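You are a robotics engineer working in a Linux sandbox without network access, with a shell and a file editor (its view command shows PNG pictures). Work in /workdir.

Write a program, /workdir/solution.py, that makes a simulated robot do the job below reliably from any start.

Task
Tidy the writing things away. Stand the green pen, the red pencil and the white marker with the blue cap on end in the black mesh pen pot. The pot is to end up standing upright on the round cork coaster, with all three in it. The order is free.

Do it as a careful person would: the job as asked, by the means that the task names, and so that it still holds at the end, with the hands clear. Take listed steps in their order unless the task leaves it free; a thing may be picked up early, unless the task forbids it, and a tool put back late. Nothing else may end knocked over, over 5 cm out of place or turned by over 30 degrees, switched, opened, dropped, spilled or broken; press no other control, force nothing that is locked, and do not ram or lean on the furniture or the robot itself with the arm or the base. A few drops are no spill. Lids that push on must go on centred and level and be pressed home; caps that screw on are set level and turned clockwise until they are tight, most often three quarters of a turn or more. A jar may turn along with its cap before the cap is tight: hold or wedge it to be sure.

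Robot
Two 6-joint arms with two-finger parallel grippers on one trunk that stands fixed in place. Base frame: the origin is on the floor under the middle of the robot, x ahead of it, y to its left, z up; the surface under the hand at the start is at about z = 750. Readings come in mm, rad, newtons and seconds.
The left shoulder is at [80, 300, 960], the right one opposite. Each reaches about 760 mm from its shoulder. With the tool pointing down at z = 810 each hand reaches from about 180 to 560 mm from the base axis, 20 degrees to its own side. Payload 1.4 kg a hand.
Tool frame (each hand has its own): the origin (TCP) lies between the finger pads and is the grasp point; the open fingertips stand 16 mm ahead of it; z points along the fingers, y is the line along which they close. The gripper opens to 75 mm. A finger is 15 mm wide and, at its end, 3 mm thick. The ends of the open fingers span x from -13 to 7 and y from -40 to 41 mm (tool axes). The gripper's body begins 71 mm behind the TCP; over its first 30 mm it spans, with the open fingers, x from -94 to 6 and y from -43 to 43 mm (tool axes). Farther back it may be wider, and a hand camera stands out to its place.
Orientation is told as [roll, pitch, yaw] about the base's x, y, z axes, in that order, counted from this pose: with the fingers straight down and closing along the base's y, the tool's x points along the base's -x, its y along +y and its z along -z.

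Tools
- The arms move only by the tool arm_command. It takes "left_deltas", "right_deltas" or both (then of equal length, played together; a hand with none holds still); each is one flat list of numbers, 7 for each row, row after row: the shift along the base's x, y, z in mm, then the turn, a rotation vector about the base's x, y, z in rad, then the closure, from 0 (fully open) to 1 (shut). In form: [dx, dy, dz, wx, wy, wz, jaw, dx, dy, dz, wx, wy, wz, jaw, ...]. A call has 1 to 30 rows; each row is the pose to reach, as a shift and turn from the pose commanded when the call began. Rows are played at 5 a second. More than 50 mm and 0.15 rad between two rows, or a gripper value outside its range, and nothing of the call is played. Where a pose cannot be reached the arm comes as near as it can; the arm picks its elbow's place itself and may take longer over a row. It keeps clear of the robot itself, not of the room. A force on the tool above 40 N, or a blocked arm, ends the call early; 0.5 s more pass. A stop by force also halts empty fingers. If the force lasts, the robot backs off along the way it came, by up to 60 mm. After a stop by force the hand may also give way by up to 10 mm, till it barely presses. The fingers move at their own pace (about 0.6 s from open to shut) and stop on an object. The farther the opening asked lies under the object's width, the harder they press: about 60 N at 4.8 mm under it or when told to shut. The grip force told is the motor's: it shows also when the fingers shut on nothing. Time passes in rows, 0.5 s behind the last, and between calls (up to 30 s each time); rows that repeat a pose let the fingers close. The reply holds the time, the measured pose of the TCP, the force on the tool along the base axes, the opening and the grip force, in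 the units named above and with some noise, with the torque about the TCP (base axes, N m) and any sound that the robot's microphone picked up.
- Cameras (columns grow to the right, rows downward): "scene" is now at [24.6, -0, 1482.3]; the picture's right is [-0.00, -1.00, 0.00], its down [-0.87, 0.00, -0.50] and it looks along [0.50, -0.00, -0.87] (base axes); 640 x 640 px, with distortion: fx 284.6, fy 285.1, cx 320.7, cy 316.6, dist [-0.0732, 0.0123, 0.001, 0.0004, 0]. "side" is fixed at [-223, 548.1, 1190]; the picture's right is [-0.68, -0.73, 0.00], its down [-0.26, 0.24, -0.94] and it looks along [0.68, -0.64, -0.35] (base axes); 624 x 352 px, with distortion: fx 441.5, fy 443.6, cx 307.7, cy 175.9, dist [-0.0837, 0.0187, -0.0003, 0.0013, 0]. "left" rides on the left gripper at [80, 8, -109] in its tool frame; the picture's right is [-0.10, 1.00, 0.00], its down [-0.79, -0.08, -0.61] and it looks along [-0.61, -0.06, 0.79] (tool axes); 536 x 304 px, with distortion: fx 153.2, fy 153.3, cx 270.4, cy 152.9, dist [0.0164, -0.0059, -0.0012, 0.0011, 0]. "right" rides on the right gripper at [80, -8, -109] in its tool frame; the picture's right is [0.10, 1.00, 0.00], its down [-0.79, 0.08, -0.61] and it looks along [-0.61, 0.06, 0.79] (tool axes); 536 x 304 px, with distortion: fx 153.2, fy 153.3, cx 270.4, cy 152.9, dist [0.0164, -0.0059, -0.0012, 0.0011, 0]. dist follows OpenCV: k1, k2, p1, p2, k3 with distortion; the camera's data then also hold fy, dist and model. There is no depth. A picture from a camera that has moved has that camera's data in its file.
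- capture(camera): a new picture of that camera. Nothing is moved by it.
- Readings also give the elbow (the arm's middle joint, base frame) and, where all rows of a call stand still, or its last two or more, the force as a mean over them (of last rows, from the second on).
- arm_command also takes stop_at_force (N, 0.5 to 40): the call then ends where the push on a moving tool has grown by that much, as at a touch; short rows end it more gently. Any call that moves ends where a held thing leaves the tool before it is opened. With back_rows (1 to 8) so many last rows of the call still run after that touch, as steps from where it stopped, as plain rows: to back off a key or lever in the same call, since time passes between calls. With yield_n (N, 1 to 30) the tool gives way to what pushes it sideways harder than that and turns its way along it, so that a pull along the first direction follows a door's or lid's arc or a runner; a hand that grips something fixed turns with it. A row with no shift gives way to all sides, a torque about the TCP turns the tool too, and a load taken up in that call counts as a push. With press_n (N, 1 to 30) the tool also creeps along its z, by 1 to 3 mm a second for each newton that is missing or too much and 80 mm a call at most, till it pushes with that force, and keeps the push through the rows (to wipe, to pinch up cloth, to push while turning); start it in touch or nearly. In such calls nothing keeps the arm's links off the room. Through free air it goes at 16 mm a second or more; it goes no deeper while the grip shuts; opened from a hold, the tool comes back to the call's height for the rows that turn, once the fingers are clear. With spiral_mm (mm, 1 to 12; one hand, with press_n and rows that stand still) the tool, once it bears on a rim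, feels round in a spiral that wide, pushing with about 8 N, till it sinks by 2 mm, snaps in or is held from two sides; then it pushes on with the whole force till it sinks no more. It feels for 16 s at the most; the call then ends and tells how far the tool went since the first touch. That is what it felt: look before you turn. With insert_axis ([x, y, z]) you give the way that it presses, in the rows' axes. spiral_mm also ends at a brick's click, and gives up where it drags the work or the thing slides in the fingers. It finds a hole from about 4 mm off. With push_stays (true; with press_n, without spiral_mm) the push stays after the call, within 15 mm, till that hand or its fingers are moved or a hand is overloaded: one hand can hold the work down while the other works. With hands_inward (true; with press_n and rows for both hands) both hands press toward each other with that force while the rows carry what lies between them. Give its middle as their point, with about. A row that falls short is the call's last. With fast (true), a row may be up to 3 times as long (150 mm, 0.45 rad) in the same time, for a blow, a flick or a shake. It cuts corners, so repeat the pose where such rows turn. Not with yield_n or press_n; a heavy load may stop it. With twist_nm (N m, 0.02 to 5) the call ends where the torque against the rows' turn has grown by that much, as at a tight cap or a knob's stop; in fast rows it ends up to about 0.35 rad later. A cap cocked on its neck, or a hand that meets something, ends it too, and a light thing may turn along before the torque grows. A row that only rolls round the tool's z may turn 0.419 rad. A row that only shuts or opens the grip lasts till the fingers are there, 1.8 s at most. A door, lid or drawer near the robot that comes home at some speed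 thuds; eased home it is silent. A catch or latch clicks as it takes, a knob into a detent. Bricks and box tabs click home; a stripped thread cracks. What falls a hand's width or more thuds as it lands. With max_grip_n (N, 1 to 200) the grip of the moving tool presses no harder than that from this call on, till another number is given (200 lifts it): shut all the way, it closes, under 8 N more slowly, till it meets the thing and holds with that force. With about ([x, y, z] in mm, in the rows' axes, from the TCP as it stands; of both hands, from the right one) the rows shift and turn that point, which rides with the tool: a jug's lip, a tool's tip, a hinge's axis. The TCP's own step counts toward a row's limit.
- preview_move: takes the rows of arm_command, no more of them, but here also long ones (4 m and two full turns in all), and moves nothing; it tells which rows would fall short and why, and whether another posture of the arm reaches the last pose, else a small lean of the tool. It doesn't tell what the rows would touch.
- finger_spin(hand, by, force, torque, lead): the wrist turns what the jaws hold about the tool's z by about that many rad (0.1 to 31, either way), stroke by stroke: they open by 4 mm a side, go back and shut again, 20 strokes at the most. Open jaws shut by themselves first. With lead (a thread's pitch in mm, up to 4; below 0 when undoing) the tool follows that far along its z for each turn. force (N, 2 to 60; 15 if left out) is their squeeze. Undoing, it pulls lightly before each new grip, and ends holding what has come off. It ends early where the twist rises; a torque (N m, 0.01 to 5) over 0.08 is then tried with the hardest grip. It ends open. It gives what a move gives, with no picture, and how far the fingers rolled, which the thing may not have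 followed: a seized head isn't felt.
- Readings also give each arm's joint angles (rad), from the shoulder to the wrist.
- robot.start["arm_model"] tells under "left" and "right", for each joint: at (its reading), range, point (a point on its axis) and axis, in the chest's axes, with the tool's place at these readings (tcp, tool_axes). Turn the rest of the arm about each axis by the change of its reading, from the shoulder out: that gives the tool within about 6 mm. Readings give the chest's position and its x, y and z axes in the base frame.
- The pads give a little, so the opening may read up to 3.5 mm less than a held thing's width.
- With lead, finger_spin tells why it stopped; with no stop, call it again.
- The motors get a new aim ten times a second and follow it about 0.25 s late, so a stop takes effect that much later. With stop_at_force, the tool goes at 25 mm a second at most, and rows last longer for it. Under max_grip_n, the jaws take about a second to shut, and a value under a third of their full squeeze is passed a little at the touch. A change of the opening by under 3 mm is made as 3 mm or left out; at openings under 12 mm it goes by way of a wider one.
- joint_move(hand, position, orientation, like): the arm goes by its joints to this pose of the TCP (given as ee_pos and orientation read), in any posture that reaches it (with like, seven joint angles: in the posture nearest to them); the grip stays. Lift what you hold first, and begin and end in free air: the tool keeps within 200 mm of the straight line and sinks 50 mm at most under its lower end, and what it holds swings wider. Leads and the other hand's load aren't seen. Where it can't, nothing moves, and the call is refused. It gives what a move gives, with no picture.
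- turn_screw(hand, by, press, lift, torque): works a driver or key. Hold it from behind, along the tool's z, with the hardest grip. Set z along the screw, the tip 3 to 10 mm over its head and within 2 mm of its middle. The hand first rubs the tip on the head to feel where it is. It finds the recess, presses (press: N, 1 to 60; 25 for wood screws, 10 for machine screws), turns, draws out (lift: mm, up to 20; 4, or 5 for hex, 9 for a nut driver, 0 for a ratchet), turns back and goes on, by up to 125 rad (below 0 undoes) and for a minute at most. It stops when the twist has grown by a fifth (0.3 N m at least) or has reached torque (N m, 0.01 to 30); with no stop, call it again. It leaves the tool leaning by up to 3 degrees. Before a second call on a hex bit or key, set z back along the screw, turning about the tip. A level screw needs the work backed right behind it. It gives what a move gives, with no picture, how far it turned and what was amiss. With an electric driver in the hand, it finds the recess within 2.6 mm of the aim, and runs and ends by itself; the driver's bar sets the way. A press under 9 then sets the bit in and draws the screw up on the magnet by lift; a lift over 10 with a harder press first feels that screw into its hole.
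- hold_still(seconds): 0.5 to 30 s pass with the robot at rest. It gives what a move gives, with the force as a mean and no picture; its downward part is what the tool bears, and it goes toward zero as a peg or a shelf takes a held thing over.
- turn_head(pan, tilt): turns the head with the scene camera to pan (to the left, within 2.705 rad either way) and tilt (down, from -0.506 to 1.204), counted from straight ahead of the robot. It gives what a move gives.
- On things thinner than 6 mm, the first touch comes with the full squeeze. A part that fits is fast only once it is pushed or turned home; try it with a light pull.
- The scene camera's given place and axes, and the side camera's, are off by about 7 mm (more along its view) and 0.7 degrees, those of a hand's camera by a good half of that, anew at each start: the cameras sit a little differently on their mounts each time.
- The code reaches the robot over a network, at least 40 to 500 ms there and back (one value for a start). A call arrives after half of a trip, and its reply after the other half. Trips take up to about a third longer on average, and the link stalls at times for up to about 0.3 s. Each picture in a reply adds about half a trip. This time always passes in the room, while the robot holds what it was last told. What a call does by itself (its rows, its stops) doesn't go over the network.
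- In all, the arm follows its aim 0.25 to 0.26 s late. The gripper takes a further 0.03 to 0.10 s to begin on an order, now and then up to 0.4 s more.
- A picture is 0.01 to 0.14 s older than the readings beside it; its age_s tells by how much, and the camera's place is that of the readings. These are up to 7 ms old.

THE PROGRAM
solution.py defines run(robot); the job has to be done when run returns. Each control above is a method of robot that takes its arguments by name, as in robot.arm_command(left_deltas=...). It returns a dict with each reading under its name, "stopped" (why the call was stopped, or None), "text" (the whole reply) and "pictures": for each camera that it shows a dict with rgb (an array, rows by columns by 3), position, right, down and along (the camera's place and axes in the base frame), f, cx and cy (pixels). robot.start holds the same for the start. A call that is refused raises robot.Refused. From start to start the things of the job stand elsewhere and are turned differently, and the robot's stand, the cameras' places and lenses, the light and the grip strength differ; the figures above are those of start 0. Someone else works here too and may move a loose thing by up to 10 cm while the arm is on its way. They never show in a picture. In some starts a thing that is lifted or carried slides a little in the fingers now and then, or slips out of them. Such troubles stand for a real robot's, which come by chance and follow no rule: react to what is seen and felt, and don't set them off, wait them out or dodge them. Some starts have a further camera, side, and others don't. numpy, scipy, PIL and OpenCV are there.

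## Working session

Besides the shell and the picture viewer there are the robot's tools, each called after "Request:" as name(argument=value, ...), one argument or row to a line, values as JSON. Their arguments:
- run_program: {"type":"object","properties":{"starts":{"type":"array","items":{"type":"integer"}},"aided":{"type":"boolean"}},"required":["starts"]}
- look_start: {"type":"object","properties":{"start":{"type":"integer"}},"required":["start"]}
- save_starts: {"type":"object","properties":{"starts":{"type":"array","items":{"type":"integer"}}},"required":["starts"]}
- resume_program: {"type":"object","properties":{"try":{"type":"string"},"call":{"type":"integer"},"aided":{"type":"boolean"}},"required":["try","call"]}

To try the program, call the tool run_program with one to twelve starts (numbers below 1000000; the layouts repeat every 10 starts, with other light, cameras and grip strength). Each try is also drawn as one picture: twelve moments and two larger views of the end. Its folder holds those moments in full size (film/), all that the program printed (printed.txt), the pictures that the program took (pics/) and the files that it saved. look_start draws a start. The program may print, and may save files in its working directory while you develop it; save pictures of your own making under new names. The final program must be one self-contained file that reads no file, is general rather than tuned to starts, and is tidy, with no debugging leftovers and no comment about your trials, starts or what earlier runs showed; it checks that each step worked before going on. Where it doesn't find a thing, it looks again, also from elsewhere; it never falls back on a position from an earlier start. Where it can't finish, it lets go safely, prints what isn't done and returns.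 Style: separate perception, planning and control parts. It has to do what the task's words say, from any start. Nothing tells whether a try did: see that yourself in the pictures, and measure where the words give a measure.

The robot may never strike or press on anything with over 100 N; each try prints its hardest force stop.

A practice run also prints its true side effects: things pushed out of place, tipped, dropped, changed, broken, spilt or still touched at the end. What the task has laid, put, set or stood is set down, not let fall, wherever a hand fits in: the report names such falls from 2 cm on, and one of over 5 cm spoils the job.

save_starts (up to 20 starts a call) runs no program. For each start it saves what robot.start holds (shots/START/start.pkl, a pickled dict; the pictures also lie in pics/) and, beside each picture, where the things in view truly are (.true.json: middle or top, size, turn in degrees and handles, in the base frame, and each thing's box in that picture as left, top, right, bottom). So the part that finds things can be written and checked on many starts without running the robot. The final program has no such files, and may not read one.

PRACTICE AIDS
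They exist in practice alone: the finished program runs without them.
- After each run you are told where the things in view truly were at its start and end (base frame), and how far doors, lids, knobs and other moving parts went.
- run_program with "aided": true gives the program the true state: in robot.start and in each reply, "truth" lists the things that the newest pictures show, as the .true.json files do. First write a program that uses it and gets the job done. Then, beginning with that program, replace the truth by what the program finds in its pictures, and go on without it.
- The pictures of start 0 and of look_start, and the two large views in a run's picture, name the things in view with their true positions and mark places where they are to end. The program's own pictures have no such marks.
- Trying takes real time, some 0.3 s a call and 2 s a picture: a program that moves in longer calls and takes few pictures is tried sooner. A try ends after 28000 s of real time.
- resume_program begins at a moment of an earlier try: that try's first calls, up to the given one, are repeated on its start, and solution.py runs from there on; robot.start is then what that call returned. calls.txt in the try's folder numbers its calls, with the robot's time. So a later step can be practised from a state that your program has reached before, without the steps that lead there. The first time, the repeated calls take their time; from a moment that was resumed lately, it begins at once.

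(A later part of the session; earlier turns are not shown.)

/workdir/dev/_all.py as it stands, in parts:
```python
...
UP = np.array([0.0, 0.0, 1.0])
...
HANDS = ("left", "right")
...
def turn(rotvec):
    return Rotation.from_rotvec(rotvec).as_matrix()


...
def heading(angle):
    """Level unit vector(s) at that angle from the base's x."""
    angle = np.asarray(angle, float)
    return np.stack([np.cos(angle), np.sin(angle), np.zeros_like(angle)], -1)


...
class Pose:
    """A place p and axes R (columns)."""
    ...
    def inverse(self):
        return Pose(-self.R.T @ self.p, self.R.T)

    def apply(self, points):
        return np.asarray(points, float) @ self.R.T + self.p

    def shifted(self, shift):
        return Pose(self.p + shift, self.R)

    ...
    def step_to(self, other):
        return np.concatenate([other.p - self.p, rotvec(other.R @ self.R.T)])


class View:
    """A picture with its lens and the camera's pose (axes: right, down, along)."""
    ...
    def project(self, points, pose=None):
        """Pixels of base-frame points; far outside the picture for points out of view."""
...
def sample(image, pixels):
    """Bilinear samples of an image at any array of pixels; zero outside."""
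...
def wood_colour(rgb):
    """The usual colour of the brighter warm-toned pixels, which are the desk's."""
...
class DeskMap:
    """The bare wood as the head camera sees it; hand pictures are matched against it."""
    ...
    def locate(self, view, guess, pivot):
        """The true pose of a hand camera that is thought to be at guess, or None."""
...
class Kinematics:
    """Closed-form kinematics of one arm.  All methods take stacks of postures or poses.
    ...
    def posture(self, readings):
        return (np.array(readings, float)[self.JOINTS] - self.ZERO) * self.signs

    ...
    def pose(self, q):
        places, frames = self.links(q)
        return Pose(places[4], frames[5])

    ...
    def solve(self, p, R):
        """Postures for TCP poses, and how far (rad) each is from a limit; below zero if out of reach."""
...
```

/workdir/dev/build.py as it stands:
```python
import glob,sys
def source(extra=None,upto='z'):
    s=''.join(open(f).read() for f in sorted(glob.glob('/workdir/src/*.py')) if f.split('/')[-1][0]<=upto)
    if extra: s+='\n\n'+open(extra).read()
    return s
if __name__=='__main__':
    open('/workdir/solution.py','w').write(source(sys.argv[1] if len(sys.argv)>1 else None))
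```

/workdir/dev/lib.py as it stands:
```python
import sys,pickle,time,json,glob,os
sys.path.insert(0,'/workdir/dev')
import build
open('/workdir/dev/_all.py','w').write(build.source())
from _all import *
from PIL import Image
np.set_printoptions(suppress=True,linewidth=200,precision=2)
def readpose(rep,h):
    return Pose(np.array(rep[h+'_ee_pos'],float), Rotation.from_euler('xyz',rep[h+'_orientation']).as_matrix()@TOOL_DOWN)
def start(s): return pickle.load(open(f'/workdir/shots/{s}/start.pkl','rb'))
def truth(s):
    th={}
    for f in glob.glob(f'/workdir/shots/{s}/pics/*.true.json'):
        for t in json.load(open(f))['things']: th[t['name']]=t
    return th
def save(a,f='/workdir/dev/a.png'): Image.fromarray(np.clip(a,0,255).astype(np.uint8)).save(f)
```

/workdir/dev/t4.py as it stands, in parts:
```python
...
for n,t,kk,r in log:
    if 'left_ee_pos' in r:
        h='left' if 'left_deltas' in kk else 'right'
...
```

View /workdir/dev/a.png

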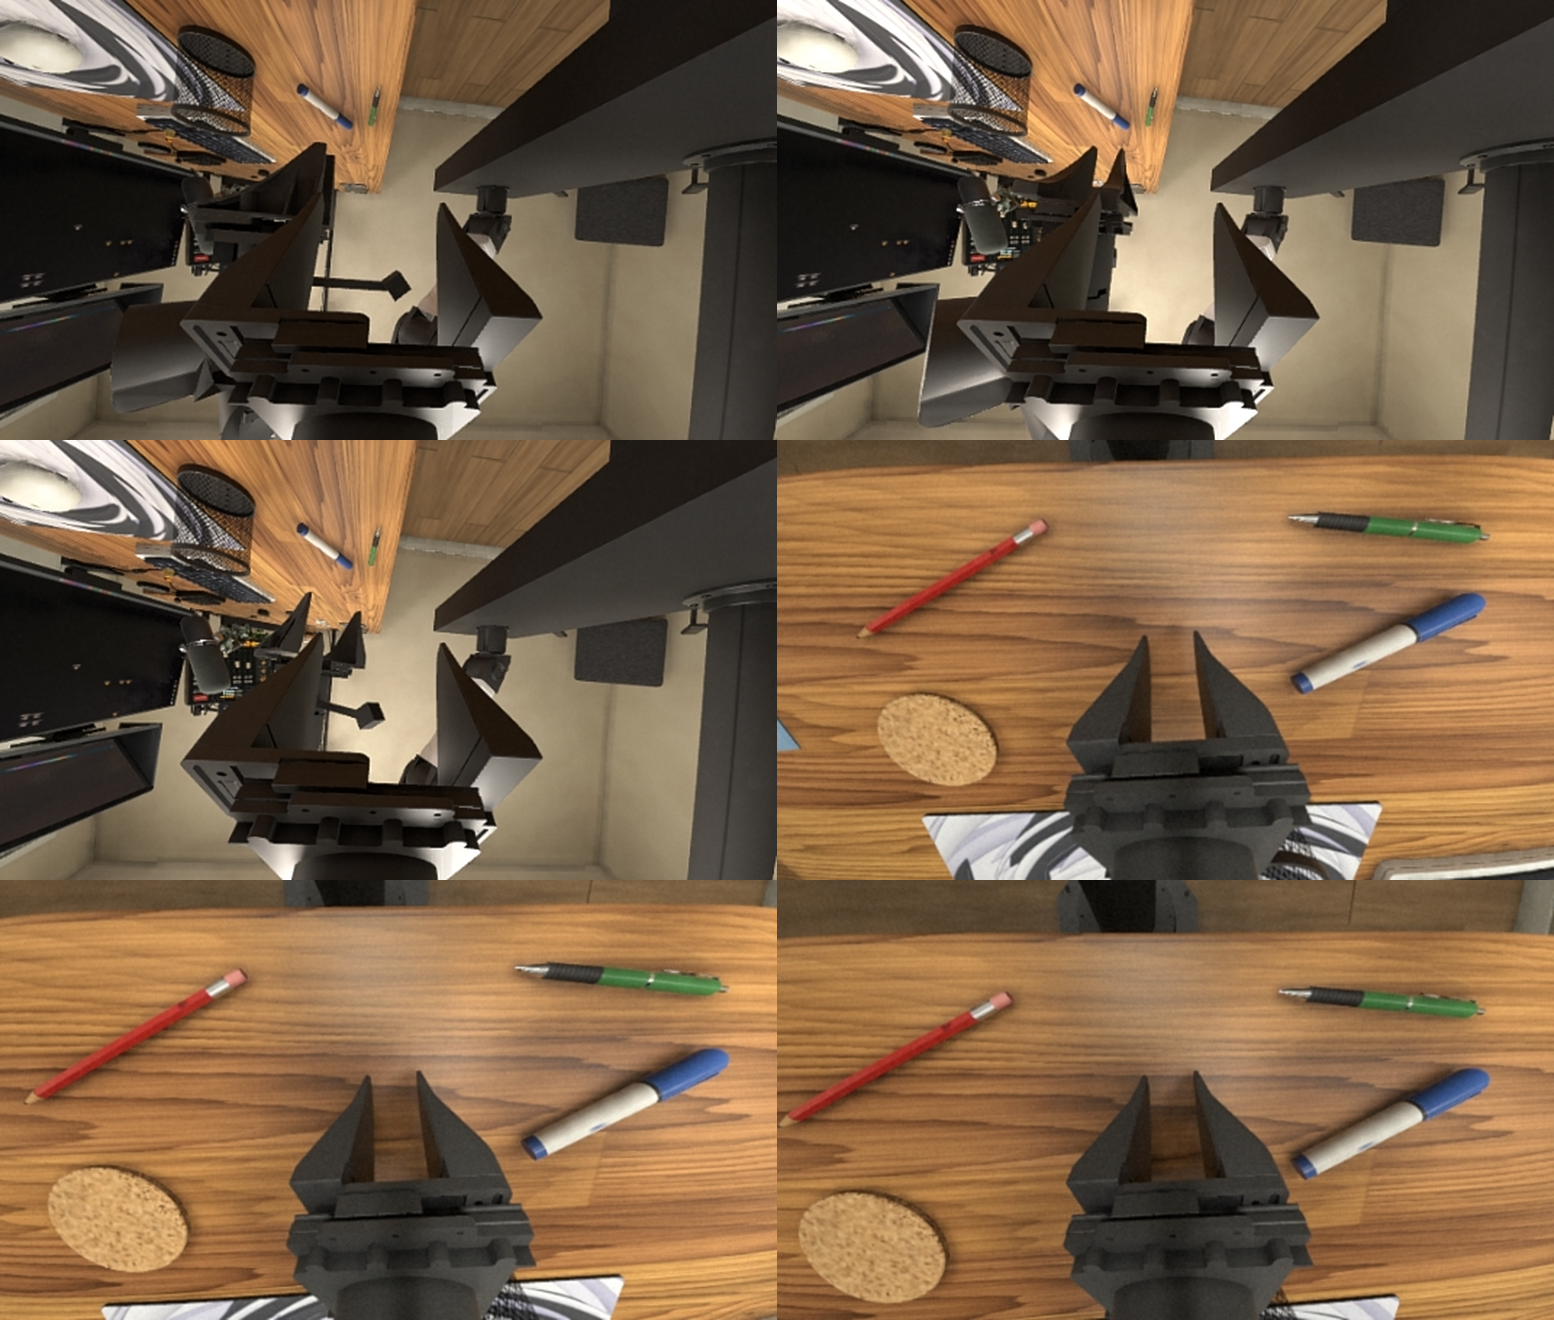

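```bash
cd /workdir; cat > dev/x1.py <<'E'
import pickle
def readpose(rep,h):
    return Pose(np.array(rep[h+'_ee_pos'],float), Rotation.from_euler('xyz',rep[h+'_orientation']).as_matrix()@TOOL_DOWN)
def run(robot):
    st=robot.start;rng=np.random.default_rng(1);log=[]
    K={h:Kinematics(st['arm_model'][h],st['chest position']) for h in HANDS}
    cmd={};q={}
    for h in HANDS:
        p=[370,300 if h=='left' else -300,930]
        rep=robot.joint_move(hand=h,position=p,orientation=[0,-0.3,0])
        cmd[h]=Pose(np.array(p,float),turn([0,-0.3,0])@TOOL_DOWN);q[h]=K[h].solve(cmd[h].p,cmd[h].R)[0]
        log.append((h,-1,q[h],K[h].posture(rep[h+'_joint angles']),rep['clock']))
    q0=dict(q)
    for i in range(60):
        size=[0.12,0.01,0.01,0.0,0.03,0.005][i%6]
        args={};hold=[1,3][(i//6)%2]
        for h in HANDS:
            qn=(q0[h]+rng.uniform(-1,1,6)*np.array([1,1,1,2,2,3])*size) if size>0.1 else q[h]+rng.normal(size=6)*size
            rows=[];n=6 if size>0.1 else 2
            for k in list(range(1,n+1))+[n]*hold:
                P=K[h].pose(q[h]+(qn-q[h])*k/n);rows+=list(cmd[h].step_to(P))+[0]
            cmd[h]=K[h].pose(qn);q[h]=qn;args[h+'_deltas']=[float(x) for x in rows]
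        rep=robot.arm_command(**args)
        for h in HANDS: log.append((h,i,q[h],K[h].posture(rep[h+'_joint angles']),rep['clock']))
    pickle.dump(log,open('log.pkl','wb'))
E
python3 dev/build.py dev/x1.py
```

```text
(no output)
```

Request:
run_program(
  starts=[1],
  aided=true,
)

```text
start 1: the program ran to its end; ended at 99 s after 62 calls; force stops 0; side effects: none; picture: runs/004_start1/film.png
truly, at the start (base frame, mm): pencil middle [354.0, -206.0, 754.0], turned 10.0 degrees; pen pot middle [468.0, 88.0, 799.0], turned 165.0 degrees; pen middle [349.0, 159.0, 755.0], turned 177.0 degrees; marker pen middle [463.0, 297.0, 759.0], turned -15.0 degrees; coaster middle [446.0, -99.0, 753.0], turned -103.0 degrees; microfibre cloth middle [383.0, -382.0, 751.0], its own corners [[285.0, -298.0, 751.0], [298.0, -475.0, 751.0], [475.0, -463.0, 751.0], [462.0, -287.0, 751.0]], 100% lying open; side monitor power button middle [583.0, -441.0, 817.0], slid to -0.0 (shut 0.0, open 2.0); forward arrow key middle [669.0, 329.0, 776.0], slid to -0.0 (shut 0.0, open 3.0); down arrow key middle [669.0, 348.0, 776.0], slid to -0.0 (shut 0.0, open 3.0); back arrow key middle [669.0, 367.0, 776.0], slid to -0.0 (shut 0.0, open 3.0); foam windscreen middle [660.0, 375.0, 1011.0], turned -88.0 degrees; microphone middle [687.0, 379.0, 953.0], turned to -0.0 degrees (shut 0.0, open -45.0); fn key middle [669.0, 396.0, 776.0], slid to -0.0 (shut 0.0, open 3.0); up arrow key middle [688.0, 348.0, 778.0], slid to -0.0 (shut 0.0, open 3.0); menu key middle [669.0, 420.0, 776.0], slid to -0.0 (shut 0.0, open 3.0); second shift key middle [688.0, 387.0, 778.0], slid to -0.0 (shut 0.0, open 3.0)
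truly, at the end (base frame, mm): pencil middle [354.0, -206.0, 754.0], turned 10.0 degrees; pen pot middle [468.0, 88.0, 799.0], turned 165.0 degrees; pen middle [349.0, 159.0, 755.0], turned 177.0 degrees; marker pen middle [463.0, 297.0, 759.0], turned -15.0 degrees; coaster middle [446.0, -99.0, 753.0], turned -103.0 degrees; microfibre cloth middle [383.0, -382.0, 751.0], its own corners [[285.0, -298.0, 751.0], [298.0, -475.0, 751.0], [475.0, -463.0, 751.0], [462.0, -287.0, 751.0]], 100% lying open; foam windscreen middle [660.0, 375.0, 1011.0], turned -88.0 degrees; forward arrow key middle [669.0, 329.0, 776.0], slid to -0.0 (shut 0.0, open 3.0); microphone middle [687.0, 379.0, 953.0], turned to -0.0 degrees (shut 0.0, open -45.0); down arrow key middle [669.0, 348.0, 776.0], slid to -0.0 (shut 0.0, open 3.0); side monitor power button middle [583.0, -441.0, 817.0], slid to -0.0 (shut 0.0, open 2.0); fn key middle [669.0, 396.0, 776.0], slid to -0.0 (shut 0.0, open 3.0); up arrow key middle [688.0, 348.0, 778.0], slid to -0.0 (shut 0.0, open 3.0); menu key middle [669.0, 420.0, 776.0], slid to -0.0 (shut 0.0, open 3.0); second shift key middle [688.0, 387.0, 778.0], slid to -0.0 (shut 0.0, open 3.0); second alt key middle [669.0, 444.0, 776.0], slid to -0.0 (shut 0.0, open 3.0)
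truly, parts that move: side monitor power button slides from 0 (shut) to 2 (open) mm: -0 at the start, -0 to -0 on the way, -0 at the end; forward arrow key slides from 0 (shut) to 3 (open) mm: -0 at the start, -0 to -0 on the way, -0 at the end; down arrow key slides from 0 (shut) to 3 (open) mm: -0 at the start, -0 to -0 on the way, -0 at the end; back arrow key slides from 0 (shut) to 3 (open) mm: -0 at the start, -0 to -0 on the way, -0 at the end; microphone turns from 0 (shut) to -45 (open) degrees: -0 at the start, -0 to -0 on the way, -0 at the end; fn key slides from 0 (shut) to 3 (open) mm: -0 at the start, -0 to -0 on the way, -0 at the end; up arrow key slides from 0 (shut) to 3 (open) mm: -0 at the start, -0 to -0 on the way, -0 at the end; menu key slides from 0 (shut) to 3 (open) mm: -0 at the start, -0 to -0 on the way, -0 at the end
```

```bash
cd /workdir; python3 - <<'E'
import pickle,numpy as np
np.set_printoptions(suppress=True,linewidth=200,precision=0)
log=pickle.load(open('runs/004_start1/log.pkl','rb'))
for hand in ('left','right'):
    L=[l for l in log if l[0]==hand]
    for a,b in list(zip(L,L[1:]))[:(26 if hand=='left' else 0)]:
        print(b[1],'dcmd',' '.join('%5.0f'%x for x in 1e3*(b[2]-a[2])),'| dq',' '.join('%5.0f'%x for x in 1e3*(b[3]-a[3])),'| q-cmd',' '.join('%4.0f'%x for x in 1e3*(b[3]-b[2])))
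    dc=np.array([b[2]-a[2] for a,b in zip(L,L[1:])]);e=np.array([b[3]-b[2] for b in L[1:]])
    for j in range(6):
        p=e[dc[:,j]>0.03,j]*1e3;n=e[dc[:,j]<-0.03,j]*1e3
        print(hand,j,'pos',p.mean().round(1),p.std().round(1),'neg',n.mean().round(1),n.std().round(1),'range',(e[:,j].min()*1e3).round(),(e[:,j].max()*1e3).round())
E
```

```text
0 dcmd     3   108   -85   215   -90   -55 | dq     3    91   -62   202   -87   -50 | q-cmd   -3  -11   11   -9    7    3
1 dcmd    -7    -2    -5     6     0    -3 | dq    -3     0    -3     7     0    -6 | q-cmd    2   -9   13   -8    6    0
2 dcmd   -27   -19    -2    -4     2     2 | dq   -23    -2   -11     4    -3     4 | q-cmd    6    8    4   -0    1    2
3 dcmd     0     0     0     0     0     0 | dq    -2     0     0     0     0     0 | q-cmd    4    8    4   -0    1    2
4 dcmd    18    27    10   -25    22   -15 | dq     9     9     2   -21    17   -12 | q-cmd   -5  -10   -4    4   -4    5
5 dcmd     0     1    -5    -6     1    -2 | dq     2     5     0    -7     0     0 | q-cmd   -3   -6    1    2   -5    7
6 dcmd    -5   -94   -27  -104   266   309 | dq     0   -76   -24  -100   264   300 | q-cmd    2   12    4    6   -7   -1
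7 dcmd     9     7    -6    -0     4     5 | dq     3     0    -9     0     5     3 | q-cmd   -4    5    1    6   -6   -3
8 dcmd    -1     0   -14     3    -7     9 | dq     0     0    -9    -1     0     2 | q-cmd   -3    5    7    2    0  -10
9 dcmd     0     0     0     0     0     0 | dq     0     0     0     0     0     0 | q-cmd   -3    5    7    2    0  -10
10 dcmd    46   -46   -74    19    76   -30 | dq    42   -41   -75    15    71   -17 | q-cmd   -7   10    6   -2   -5    3
11 dcmd    -2     1    -1    -4    -2    -5 | dq     2     0    -3     0     0     0 | q-cmd   -3    8    4    2   -4    8
12 dcmd    36   -33   274   -89  -442   121 | dq    36   -36   265   -85  -434   111 | q-cmd   -2    6   -6    6    5   -2
13 dcmd    -4    16   -12     2   -21    -0 | dq    -1     1     0    -2   -18     2 | q-cmd    0  -10    6    2    8    0
14 dcmd    20     2    -6    -1    -1     1 | dq    17     7    -3    -2    -7     2 | q-cmd   -2   -5    9    1    2    1
15 dcmd     0     0     0     0     0     0 | dq     0     0     0     0     0     0 | q-cmd   -2   -5    9    1    2    1
16 dcmd   -14    37    29   -81     1   -49 | dq    -7    35    10   -73    -1   -44 | q-cmd    5   -7  -10   10   -0    6
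17 dcmd    -5     2    -3    -0    -6     9 | dq    -9     2     4    -7     0    -2 | q-cmd    1   -6   -2    3    6   -6
18 dcmd   -23     9  -154   286    30  -289 | dq   -21    12  -147   283    17  -274 | q-cmd    3   -4    5    0   -7   10
19 dcmd   -13     5   -11    -7     4     4 | dq   -12     4   -11    -2     7    -7 | q-cmd    4   -5    5    6   -3   -1
20 dcmd    -7   -11     1    -2     2   -16 | dq    -3     0    -3    -5     0   -10 | q-cmd    8    7    1    2   -6    5
21 dcmd     0     0     0     0     0     0 | dq    -2     0     0     0     0     0 | q-cmd    6    7    1    2   -6    5
22 dcmd   -53   -31     1   -41     1    -2 | dq   -56   -26    -2   -35     2    -5 | q-cmd    3   11   -2    8   -4    1
23 dcmd    -3    -4     4    -0    -9     3 | dq    -3    -4     2    -2    -2     0 | q-cmd    3   11   -4    6    3   -2
24 dcmd   -80   -81   198   -97   383  -105 | dq   -79   -78   190   -94   375   -98 | q-cmd    4   14  -13    9   -5    5
25 dcmd    18    -3    -6    -2    -5    -7 | dq     5    -9     5    -5     2    -9 | q-cmd   -9    8   -2    6    2    3
left 0 pos -4.6 1.7 neg 3.3 0.7 range -9.0 8.0
left 1 pos -8.1 2.4 neg 10.5 2.5 range -11.0 14.0
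left 2 pos -6.4 5.0 neg 6.0 2.9 range -13.0 13.0
left 3 pos -5.6 3.3 neg 8.0 3.3 range -9.0 12.0
left 4 pos -5.4 1.0 neg 6.4 1.5 range -7.0 10.0
left 5 pos -5.3 3.2 neg 4.9 2.1 range -11.0 10.0
right 0 pos -2.8 0.9 neg 5.2 2.2 range -6.0 10.0
right 1 pos -6.4 3.1 neg 10.2 1.7 range -11.0 14.0
right 2 pos -5.0 2.8 neg 8.7 1.8 range -13.0 13.0
right 3 pos -6.3 1.6 neg 6.1 4.2 range -9.0 14.0
right 4 pos -5.1 2.0 neg 4.5 1.7 range -10.0 11.0
right 5 pos -3.2 2.4 neg 7.0 2.3 range -8.0 9.0
```

```bash
cd /workdir; cat > dev/t5.py <<'E'
from lib import *
log=pickle.load(open('runs/003_start0/log.pkl','rb'))
dm=None;V={}
for n,t,k,r in log:
    if 'left_ee_pos' in r: last=r
    for c,p in r['pictures'].items():
        v=View(p)
        if c=='scene':
            if dm is None: dm=DeskMap(v)
            continue
        tp=readpose(last,c)
        P=dm.locate(v,v.pose,tp.p)
        if P is None: print(c,'fail',dm.last);continue
        M=tp.inverse()@v.pose
        T=P@M.inverse();v.pose=P
        V[t,c]=(v,T)
        s=tp.step_to(T)
        print(t,c,np.array(dm.last),'tcp',s[:3],np.degrees(s[3:]),'tipz',T.apply([[5,15,16],[5,-15,16]])[:,2],M.p)
outs=[]
def plane(v,T,fn,ar,br,sc=4):
    a,b=np.meshgrid(np.arange(ar[0],ar[1],1/sc),np.arange(br[0],br[1],1/sc))
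    im=sample(v.rgb,v.project(T.apply(fn(a,b))))
    im=(255*(im/255)**0.55).astype(np.uint8).copy()
    for x in range(ar[0],ar[1],20):
        cv2.line(im,((x-ar[0])*sc,0),((x-ar[0])*sc,5000),(0,255,255) if x else (255,0,0),1);cv2.putText(im,str(x),((x-ar[0])*sc+2,12),0,0.4,(0,0,255))
    for y in range(br[0],br[1],20):
        cv2.line(im,(0,(y-br[0])*sc),(5000,(y-br[0])*sc),(0,255,255) if y else (255,0,0),1);cv2.putText(im,str(y),(2,(y-br[0])*sc-2),0,0.4,(0,0,255))
    return im
a=plane(V['side','right'][0],V['side','left'][1],lambda a,b:np.stack([a,0*a-15,b],-1),(-120,120),(-160,40))
b=plane(V['front','right'][0],V['front','left'][1],lambda a,b:np.stack([0*a+3,a,b],-1),(-80,80),(-160,40))
save(np.hstack([a,b]))
E
python3 dev/t5.py
```

```text
side left [     0.83 284716.  ] tcp [  8.66 -13.13  -0.87] [3.49 1.28 4.25] tipz [888.21 886.99] [  80.2     8.64 -109.33]
side right [    0.7 56340. ] tcp [ -9.92 -24.13   4.9 ] [ 2.3  -0.48  1.29] tipz [942.74 942.7 ] [  79.37   -9.42 -107.99]
front left [     0.79 111020.  ] tcp [  3.49 -10.8    0.68] [4.39 0.19 4.46] tipz [877.11 877.03] [  80.69    7.92 -109.36]
front right [    0.7 56616. ] tcp [ -9.84 -24.06   4.84] [ 2.32 -0.46  1.33] tipz [942.47 942.46] [  79.25   -9.57 -107.84]
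back left [     0.85 144716.  ] tcp [  7.63 -13.31  -1.26] [2.84 1.81 3.97] tipz [884.64 882.17] [  79.48    8.4  -109.62]
back right [    0.71 56024.  ] tcp [-10.37 -22.9    4.36] [ 2.23 -0.61  1.31] tipz [942.13 942.23] [  79.2    -9.51 -108.27]
 left [     0.83 188632.  ] tcp [  9.16 -12.43  -0.2 ] [4.59 1.49 3.79] tipz [784.38 782.89] [  80.47    8.16 -109.42]
 left [     0.82 139236.  ] tcp [ 10.55 -12.55   0.01] [4.89 1.41 3.78] tipz [761.43 758.93] [  80.1     8.57 -109.63]
 left [     0.82 127404.  ] tcp [ 10.3  -12.3    0.27] [5.14 1.39 3.72] tipz [757.74 754.59] [  80.16    8.41 -109.36]
 left [     0.82 127460.  ] tcp [ 10.52 -12.42   0.73] [5.13 1.36 3.72] tipz [757.71 754.53] [  80.07    8.52 -109.39]
 left [     0.83 181192.  ] tcp [  8.36 -12.42   0.32] [4.54 1.68 3.7 ] tipz [778.56 777.25] [  79.91    8.8  -109.12]
 left [     0.82 132112.  ] tcp [  8.92 -12.86   0.65] [4.97 1.52 3.54] tipz [756.93 754.22] [  80.05    8.54 -109.62]
```

View /workdir/dev/a.png

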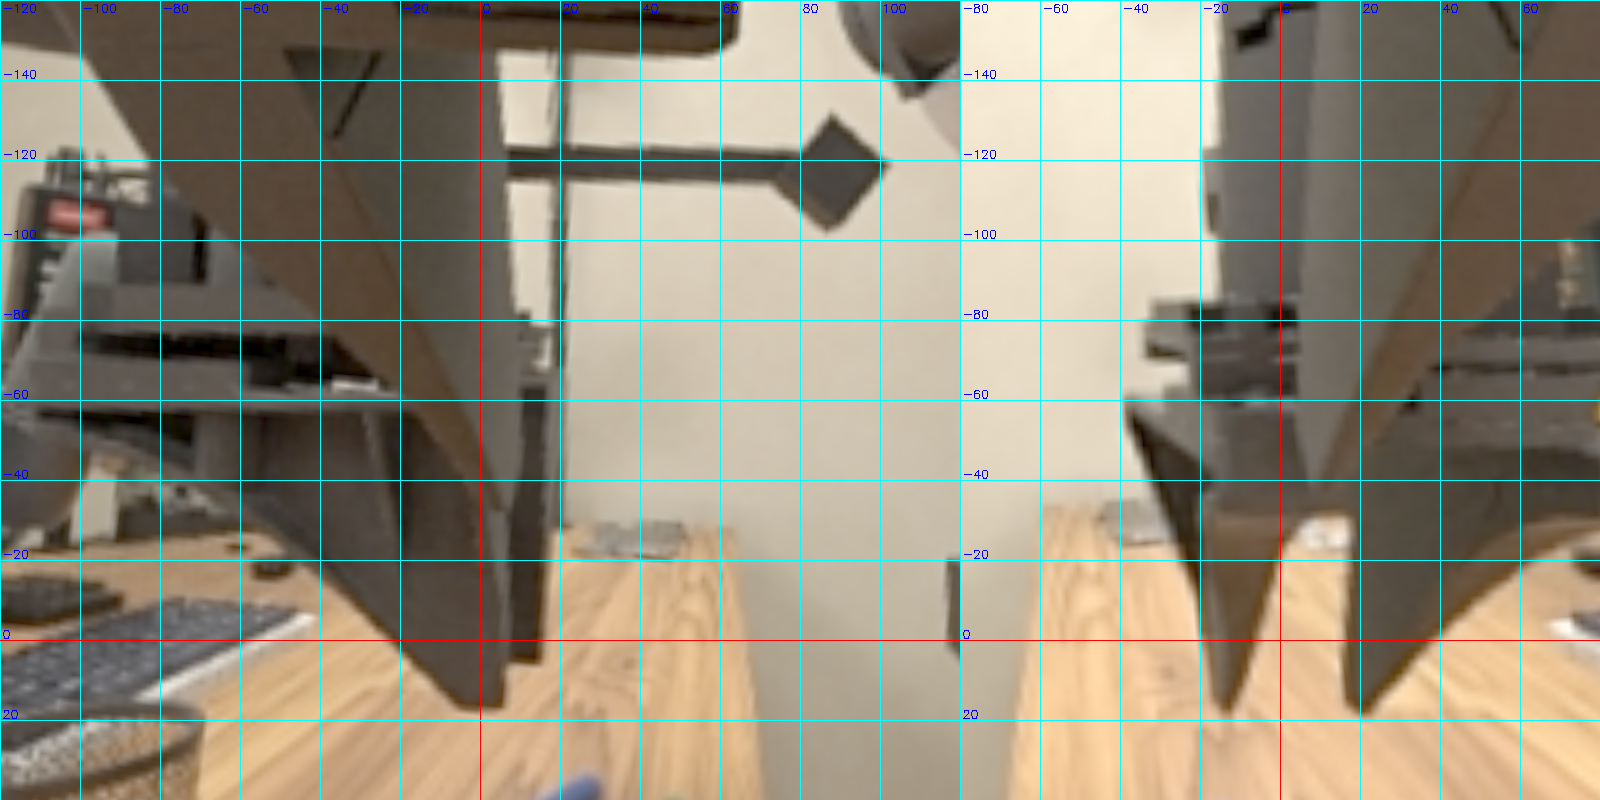

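```bash
cd /workdir; cat > dev/t6.py <<'E'
from lib import *
log=pickle.load(open('runs/003_start0/log.pkl','rb'))
dm=None;V=[]
for n,t,k,r in log:
    if 'left_ee_pos' in r: last=r
    for c,p in r['pictures'].items():
        v=View(p)
        if c=='scene':
            if dm is None: dm=DeskMap(v);sv=v
            continue
        v.pose=dm.locate(v,v.pose,readpose(last,c).p);V.append(v)
th=truth(0);rows=[]
for n,r in (('pencil',4),('pen',5),('marker pen',9)):
    t=th[n];a=heading(np.radians(t['yaw']));b=np.cross(UP,a);c=np.array(t['centre'])+[3,-15,0]
    s,w=np.meshgrid(np.arange(-100,100,1/7),np.arange(-22,22,1/7))
    for v in (V[7],sv) if n!='pen' else (V[7],):
        im=sample(v.rgb,v.project(c+s[...,None]*a+w[...,None]*b)).astype(np.uint8)[40:-40].copy() if 0 else sample(v.rgb,v.project(c+s[...,None]*a+w[...,None]*b)).astype(np.uint8).copy()
        for x in range(-100,100,10):
            cv2.line(im,((x+100)*7,0),((x+100)*7,25),(0,255,255),1);cv2.putText(im,str(x),((x+100)*7+2,12),0,0.4,(0,0,255))
        rows.append(im)
save(np.vstack([rows[0],rows[2],rows[3]]))
E
python3 dev/t6.py
```

```text
(no output)
```

View /workdir/dev/a.png

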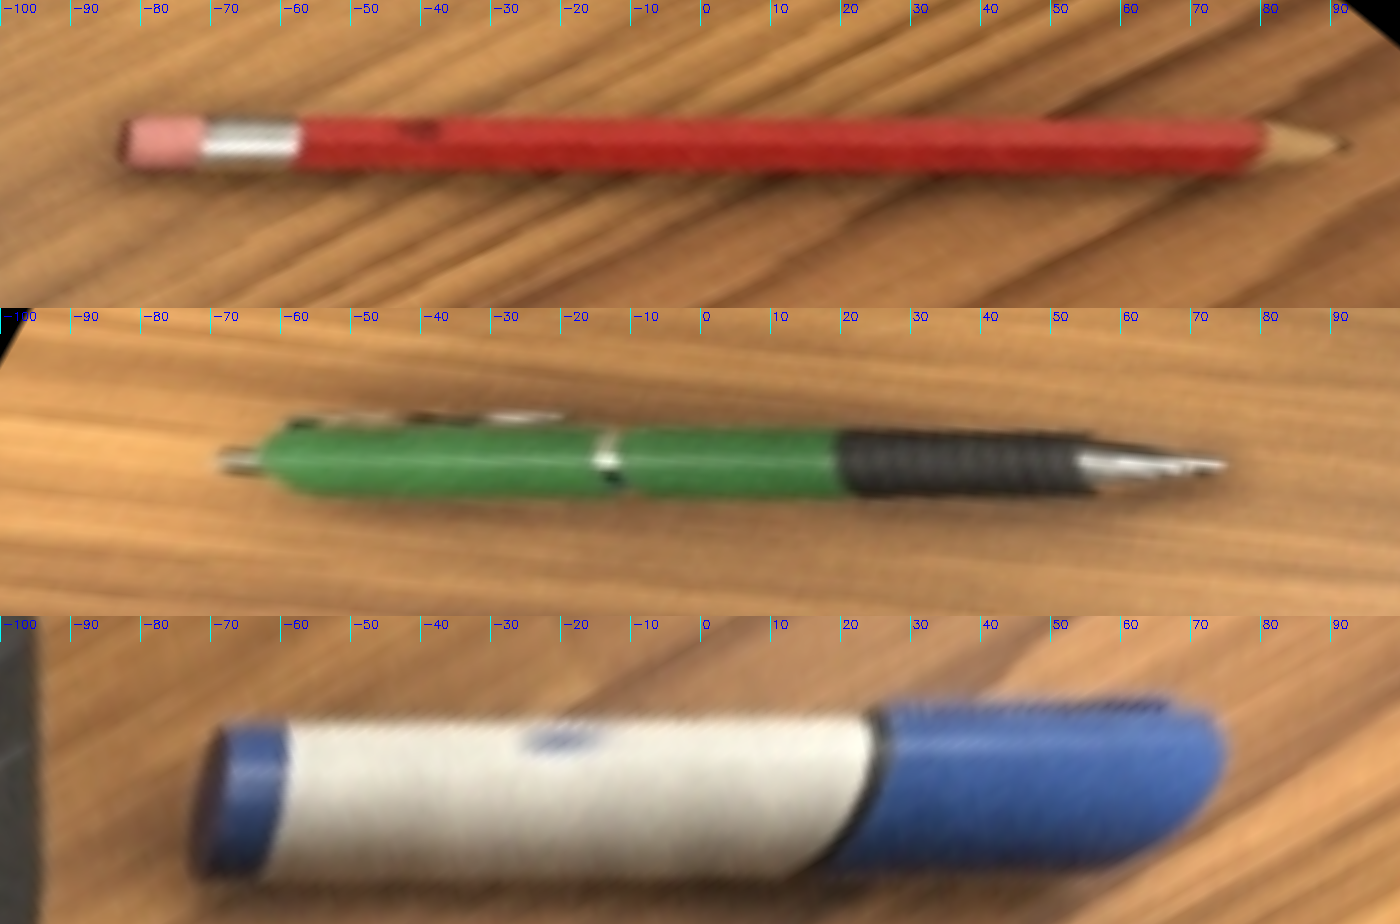

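```bash
cd /workdir; cat > dev/t7.py <<'E'
from lib import *
# fit the finger outline on many pictures
data=[]
for s in range(20):
    st=start(s)
    for h in HANDS:
        v=View(st['pictures'][h]);M=readpose(st,h).inverse()@v.pose
        L=v.rgb.mean(-1);w=wood_colour(v.rgb).mean()
        data.append((v,M,75.0,np.clip((L/w-0.3)/0.45,0,1).astype(np.float32),h,s))
def outline(p,w):
    # outer edge on the camera side, tip, inner slanted edge
    x0,t16,t0,t20,xi16,xi0,xi20,gap=p
    line=np.array([[6.5,t20,-20],[6,t0,0],[x0,t16,16],[x0,0,16],[xi16,0,16],[xi0,0,0],[xi20,0,-20]])
    out=[]
    for sg in (-1,1):
        pts=line.copy();pts[:,1]=sg*(pts[:,1]+w/2+gap);out.append(pts)
    return out
def score(d,p,t):
    v,M,w,img,h,s=d;tot=0;n=0
    for sg,pts in zip((-1,1),outline(p,w)):
        px=v.project(pts,M.shifted(t))
        for a,b in zip(px,px[1:]):
            e=b-a;l=np.linalg.norm(e);nn=np.array([e[1],-e[0]])/max(l,1e-6)*-sg
            q=a+e*np.linspace(0.05,0.95,10)[:,None]
            g=sum(k*(ndimage.map_coordinates(img,(q+o*nn).T[::-1],order=1)-ndimage.map_coordinates(img,(q-o*nn).T[::-1],order=1)) for o,k in((0.6,.5),(1.4,.5)))
            tot+=g.mean()*l;n+=l
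    return tot/n
p=np.array([5,3,5,8,-6,-20,-42,0.]);T=np.zeros((len(data),3))
for it in range(4):
    for i,d in enumerate(data):
        if it==0:
            g=[np.array([a,b,c],float) for a in range(-6,7,3) for b in range(-6,7,3) for c in (-4,0,4)]
            T[i]=max(g,key=lambda t:score(d,p,t))
        T[i]=optimize.minimize(lambda t:-score(d,p,t),T[i],method='Nelder-Mead',options=dict(xatol=.1,fatol=1e-3,initial_simplex=T[i]+np.vstack([np.zeros(3),np.eye(3)*1.5]))).x
    S=np.array([score(d,p,t) for d,t in zip(data,T)]);ok=S>0.3
    print(it,'mean',T[ok].mean(0),'std',T[ok].std(0),S.mean(),ok.sum())
    if it<3:
        p=optimize.minimize(lambda p:-sum(score(d,p,t) for d,t,o in zip(data[::2]+data[1::4],np.vstack([T[::2],T[1::4]]),np.r_[ok[::2],ok[1::4]]) if o),p,method='Powell',options=dict(xtol=.05,ftol=1e-3,maxiter=2)).x;print(p)
print(np.c_[T,S][:8])
for h in HANDS: print(h,np.mean([d[1].p for d in data if d[4]==h],0),T[[d[4]==h for d in data]].mean(0))
ims=[]
for i in (0,1,6,7):
    v,M,w,img,h,s=data[i];im=cv2.resize(v.rgb[110:200,210:340],None,fx=6,fy=6,interpolation=cv2.INTER_CUBIC).clip(0,255).astype(np.uint8)
    for pts in outline(p,w):
        px=(v.project(pts,M.shifted(T[i]))-[210,110]+0.5)*6-0.5
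        cv2.polylines(im,[px.astype(np.int32)],False,(0,255,0),1)
    ims.append(im)
save(np.vstack([np.hstack(ims[:2]),np.hstack(ims[2:])]))
E
time python3 dev/t7.py
```

```text
0 mean [-0.61  0.36  0.93] std [5.11 3.82 8.38] 0.57229663034878 38
[  5.83   2.1    4.42   9.01  -6.86 -19.62 -32.49  -0.13]
1 mean [-0.75  0.49  1.44] std [3.85 2.83 4.92] 0.7025442253729531 40
[  5.39   2.57   4.5    9.1   -5.99 -19.47 -31.85  -0.2 ]
2 mean [-0.74  0.49  1.31] std [3.85 2.83 4.94] 0.7060056171954917 40
[  5.36   2.58   4.5    9.1   -5.89 -19.09 -31.88  -0.23]
3 mean [-0.76  0.49  1.26] std [3.85 2.82 4.93] 0.7069412973584498 40
[[-2.48 -1.95  1.85  0.79]
 [ 0.32  5.75  5.11  0.78]
 [-2.04  1.92  1.28  0.78]
 [-2.38  0.21  4.35  0.68]
 [-2.78  2.52  7.61  0.76]
 [-1.27  3.41  0.95  0.77]
 [-2.36 -0.18  8.24  0.51]
 [-0.66  1.45  3.86  0.32]]
left [  80.01    7.76 -109.28] [-0.79  0.89  1.68]
right [  80.05   -8.12 -109.15] [-0.73  0.09  0.83]
real	0m11.075s
user	0m10.856s
sys	0m0.300s
```

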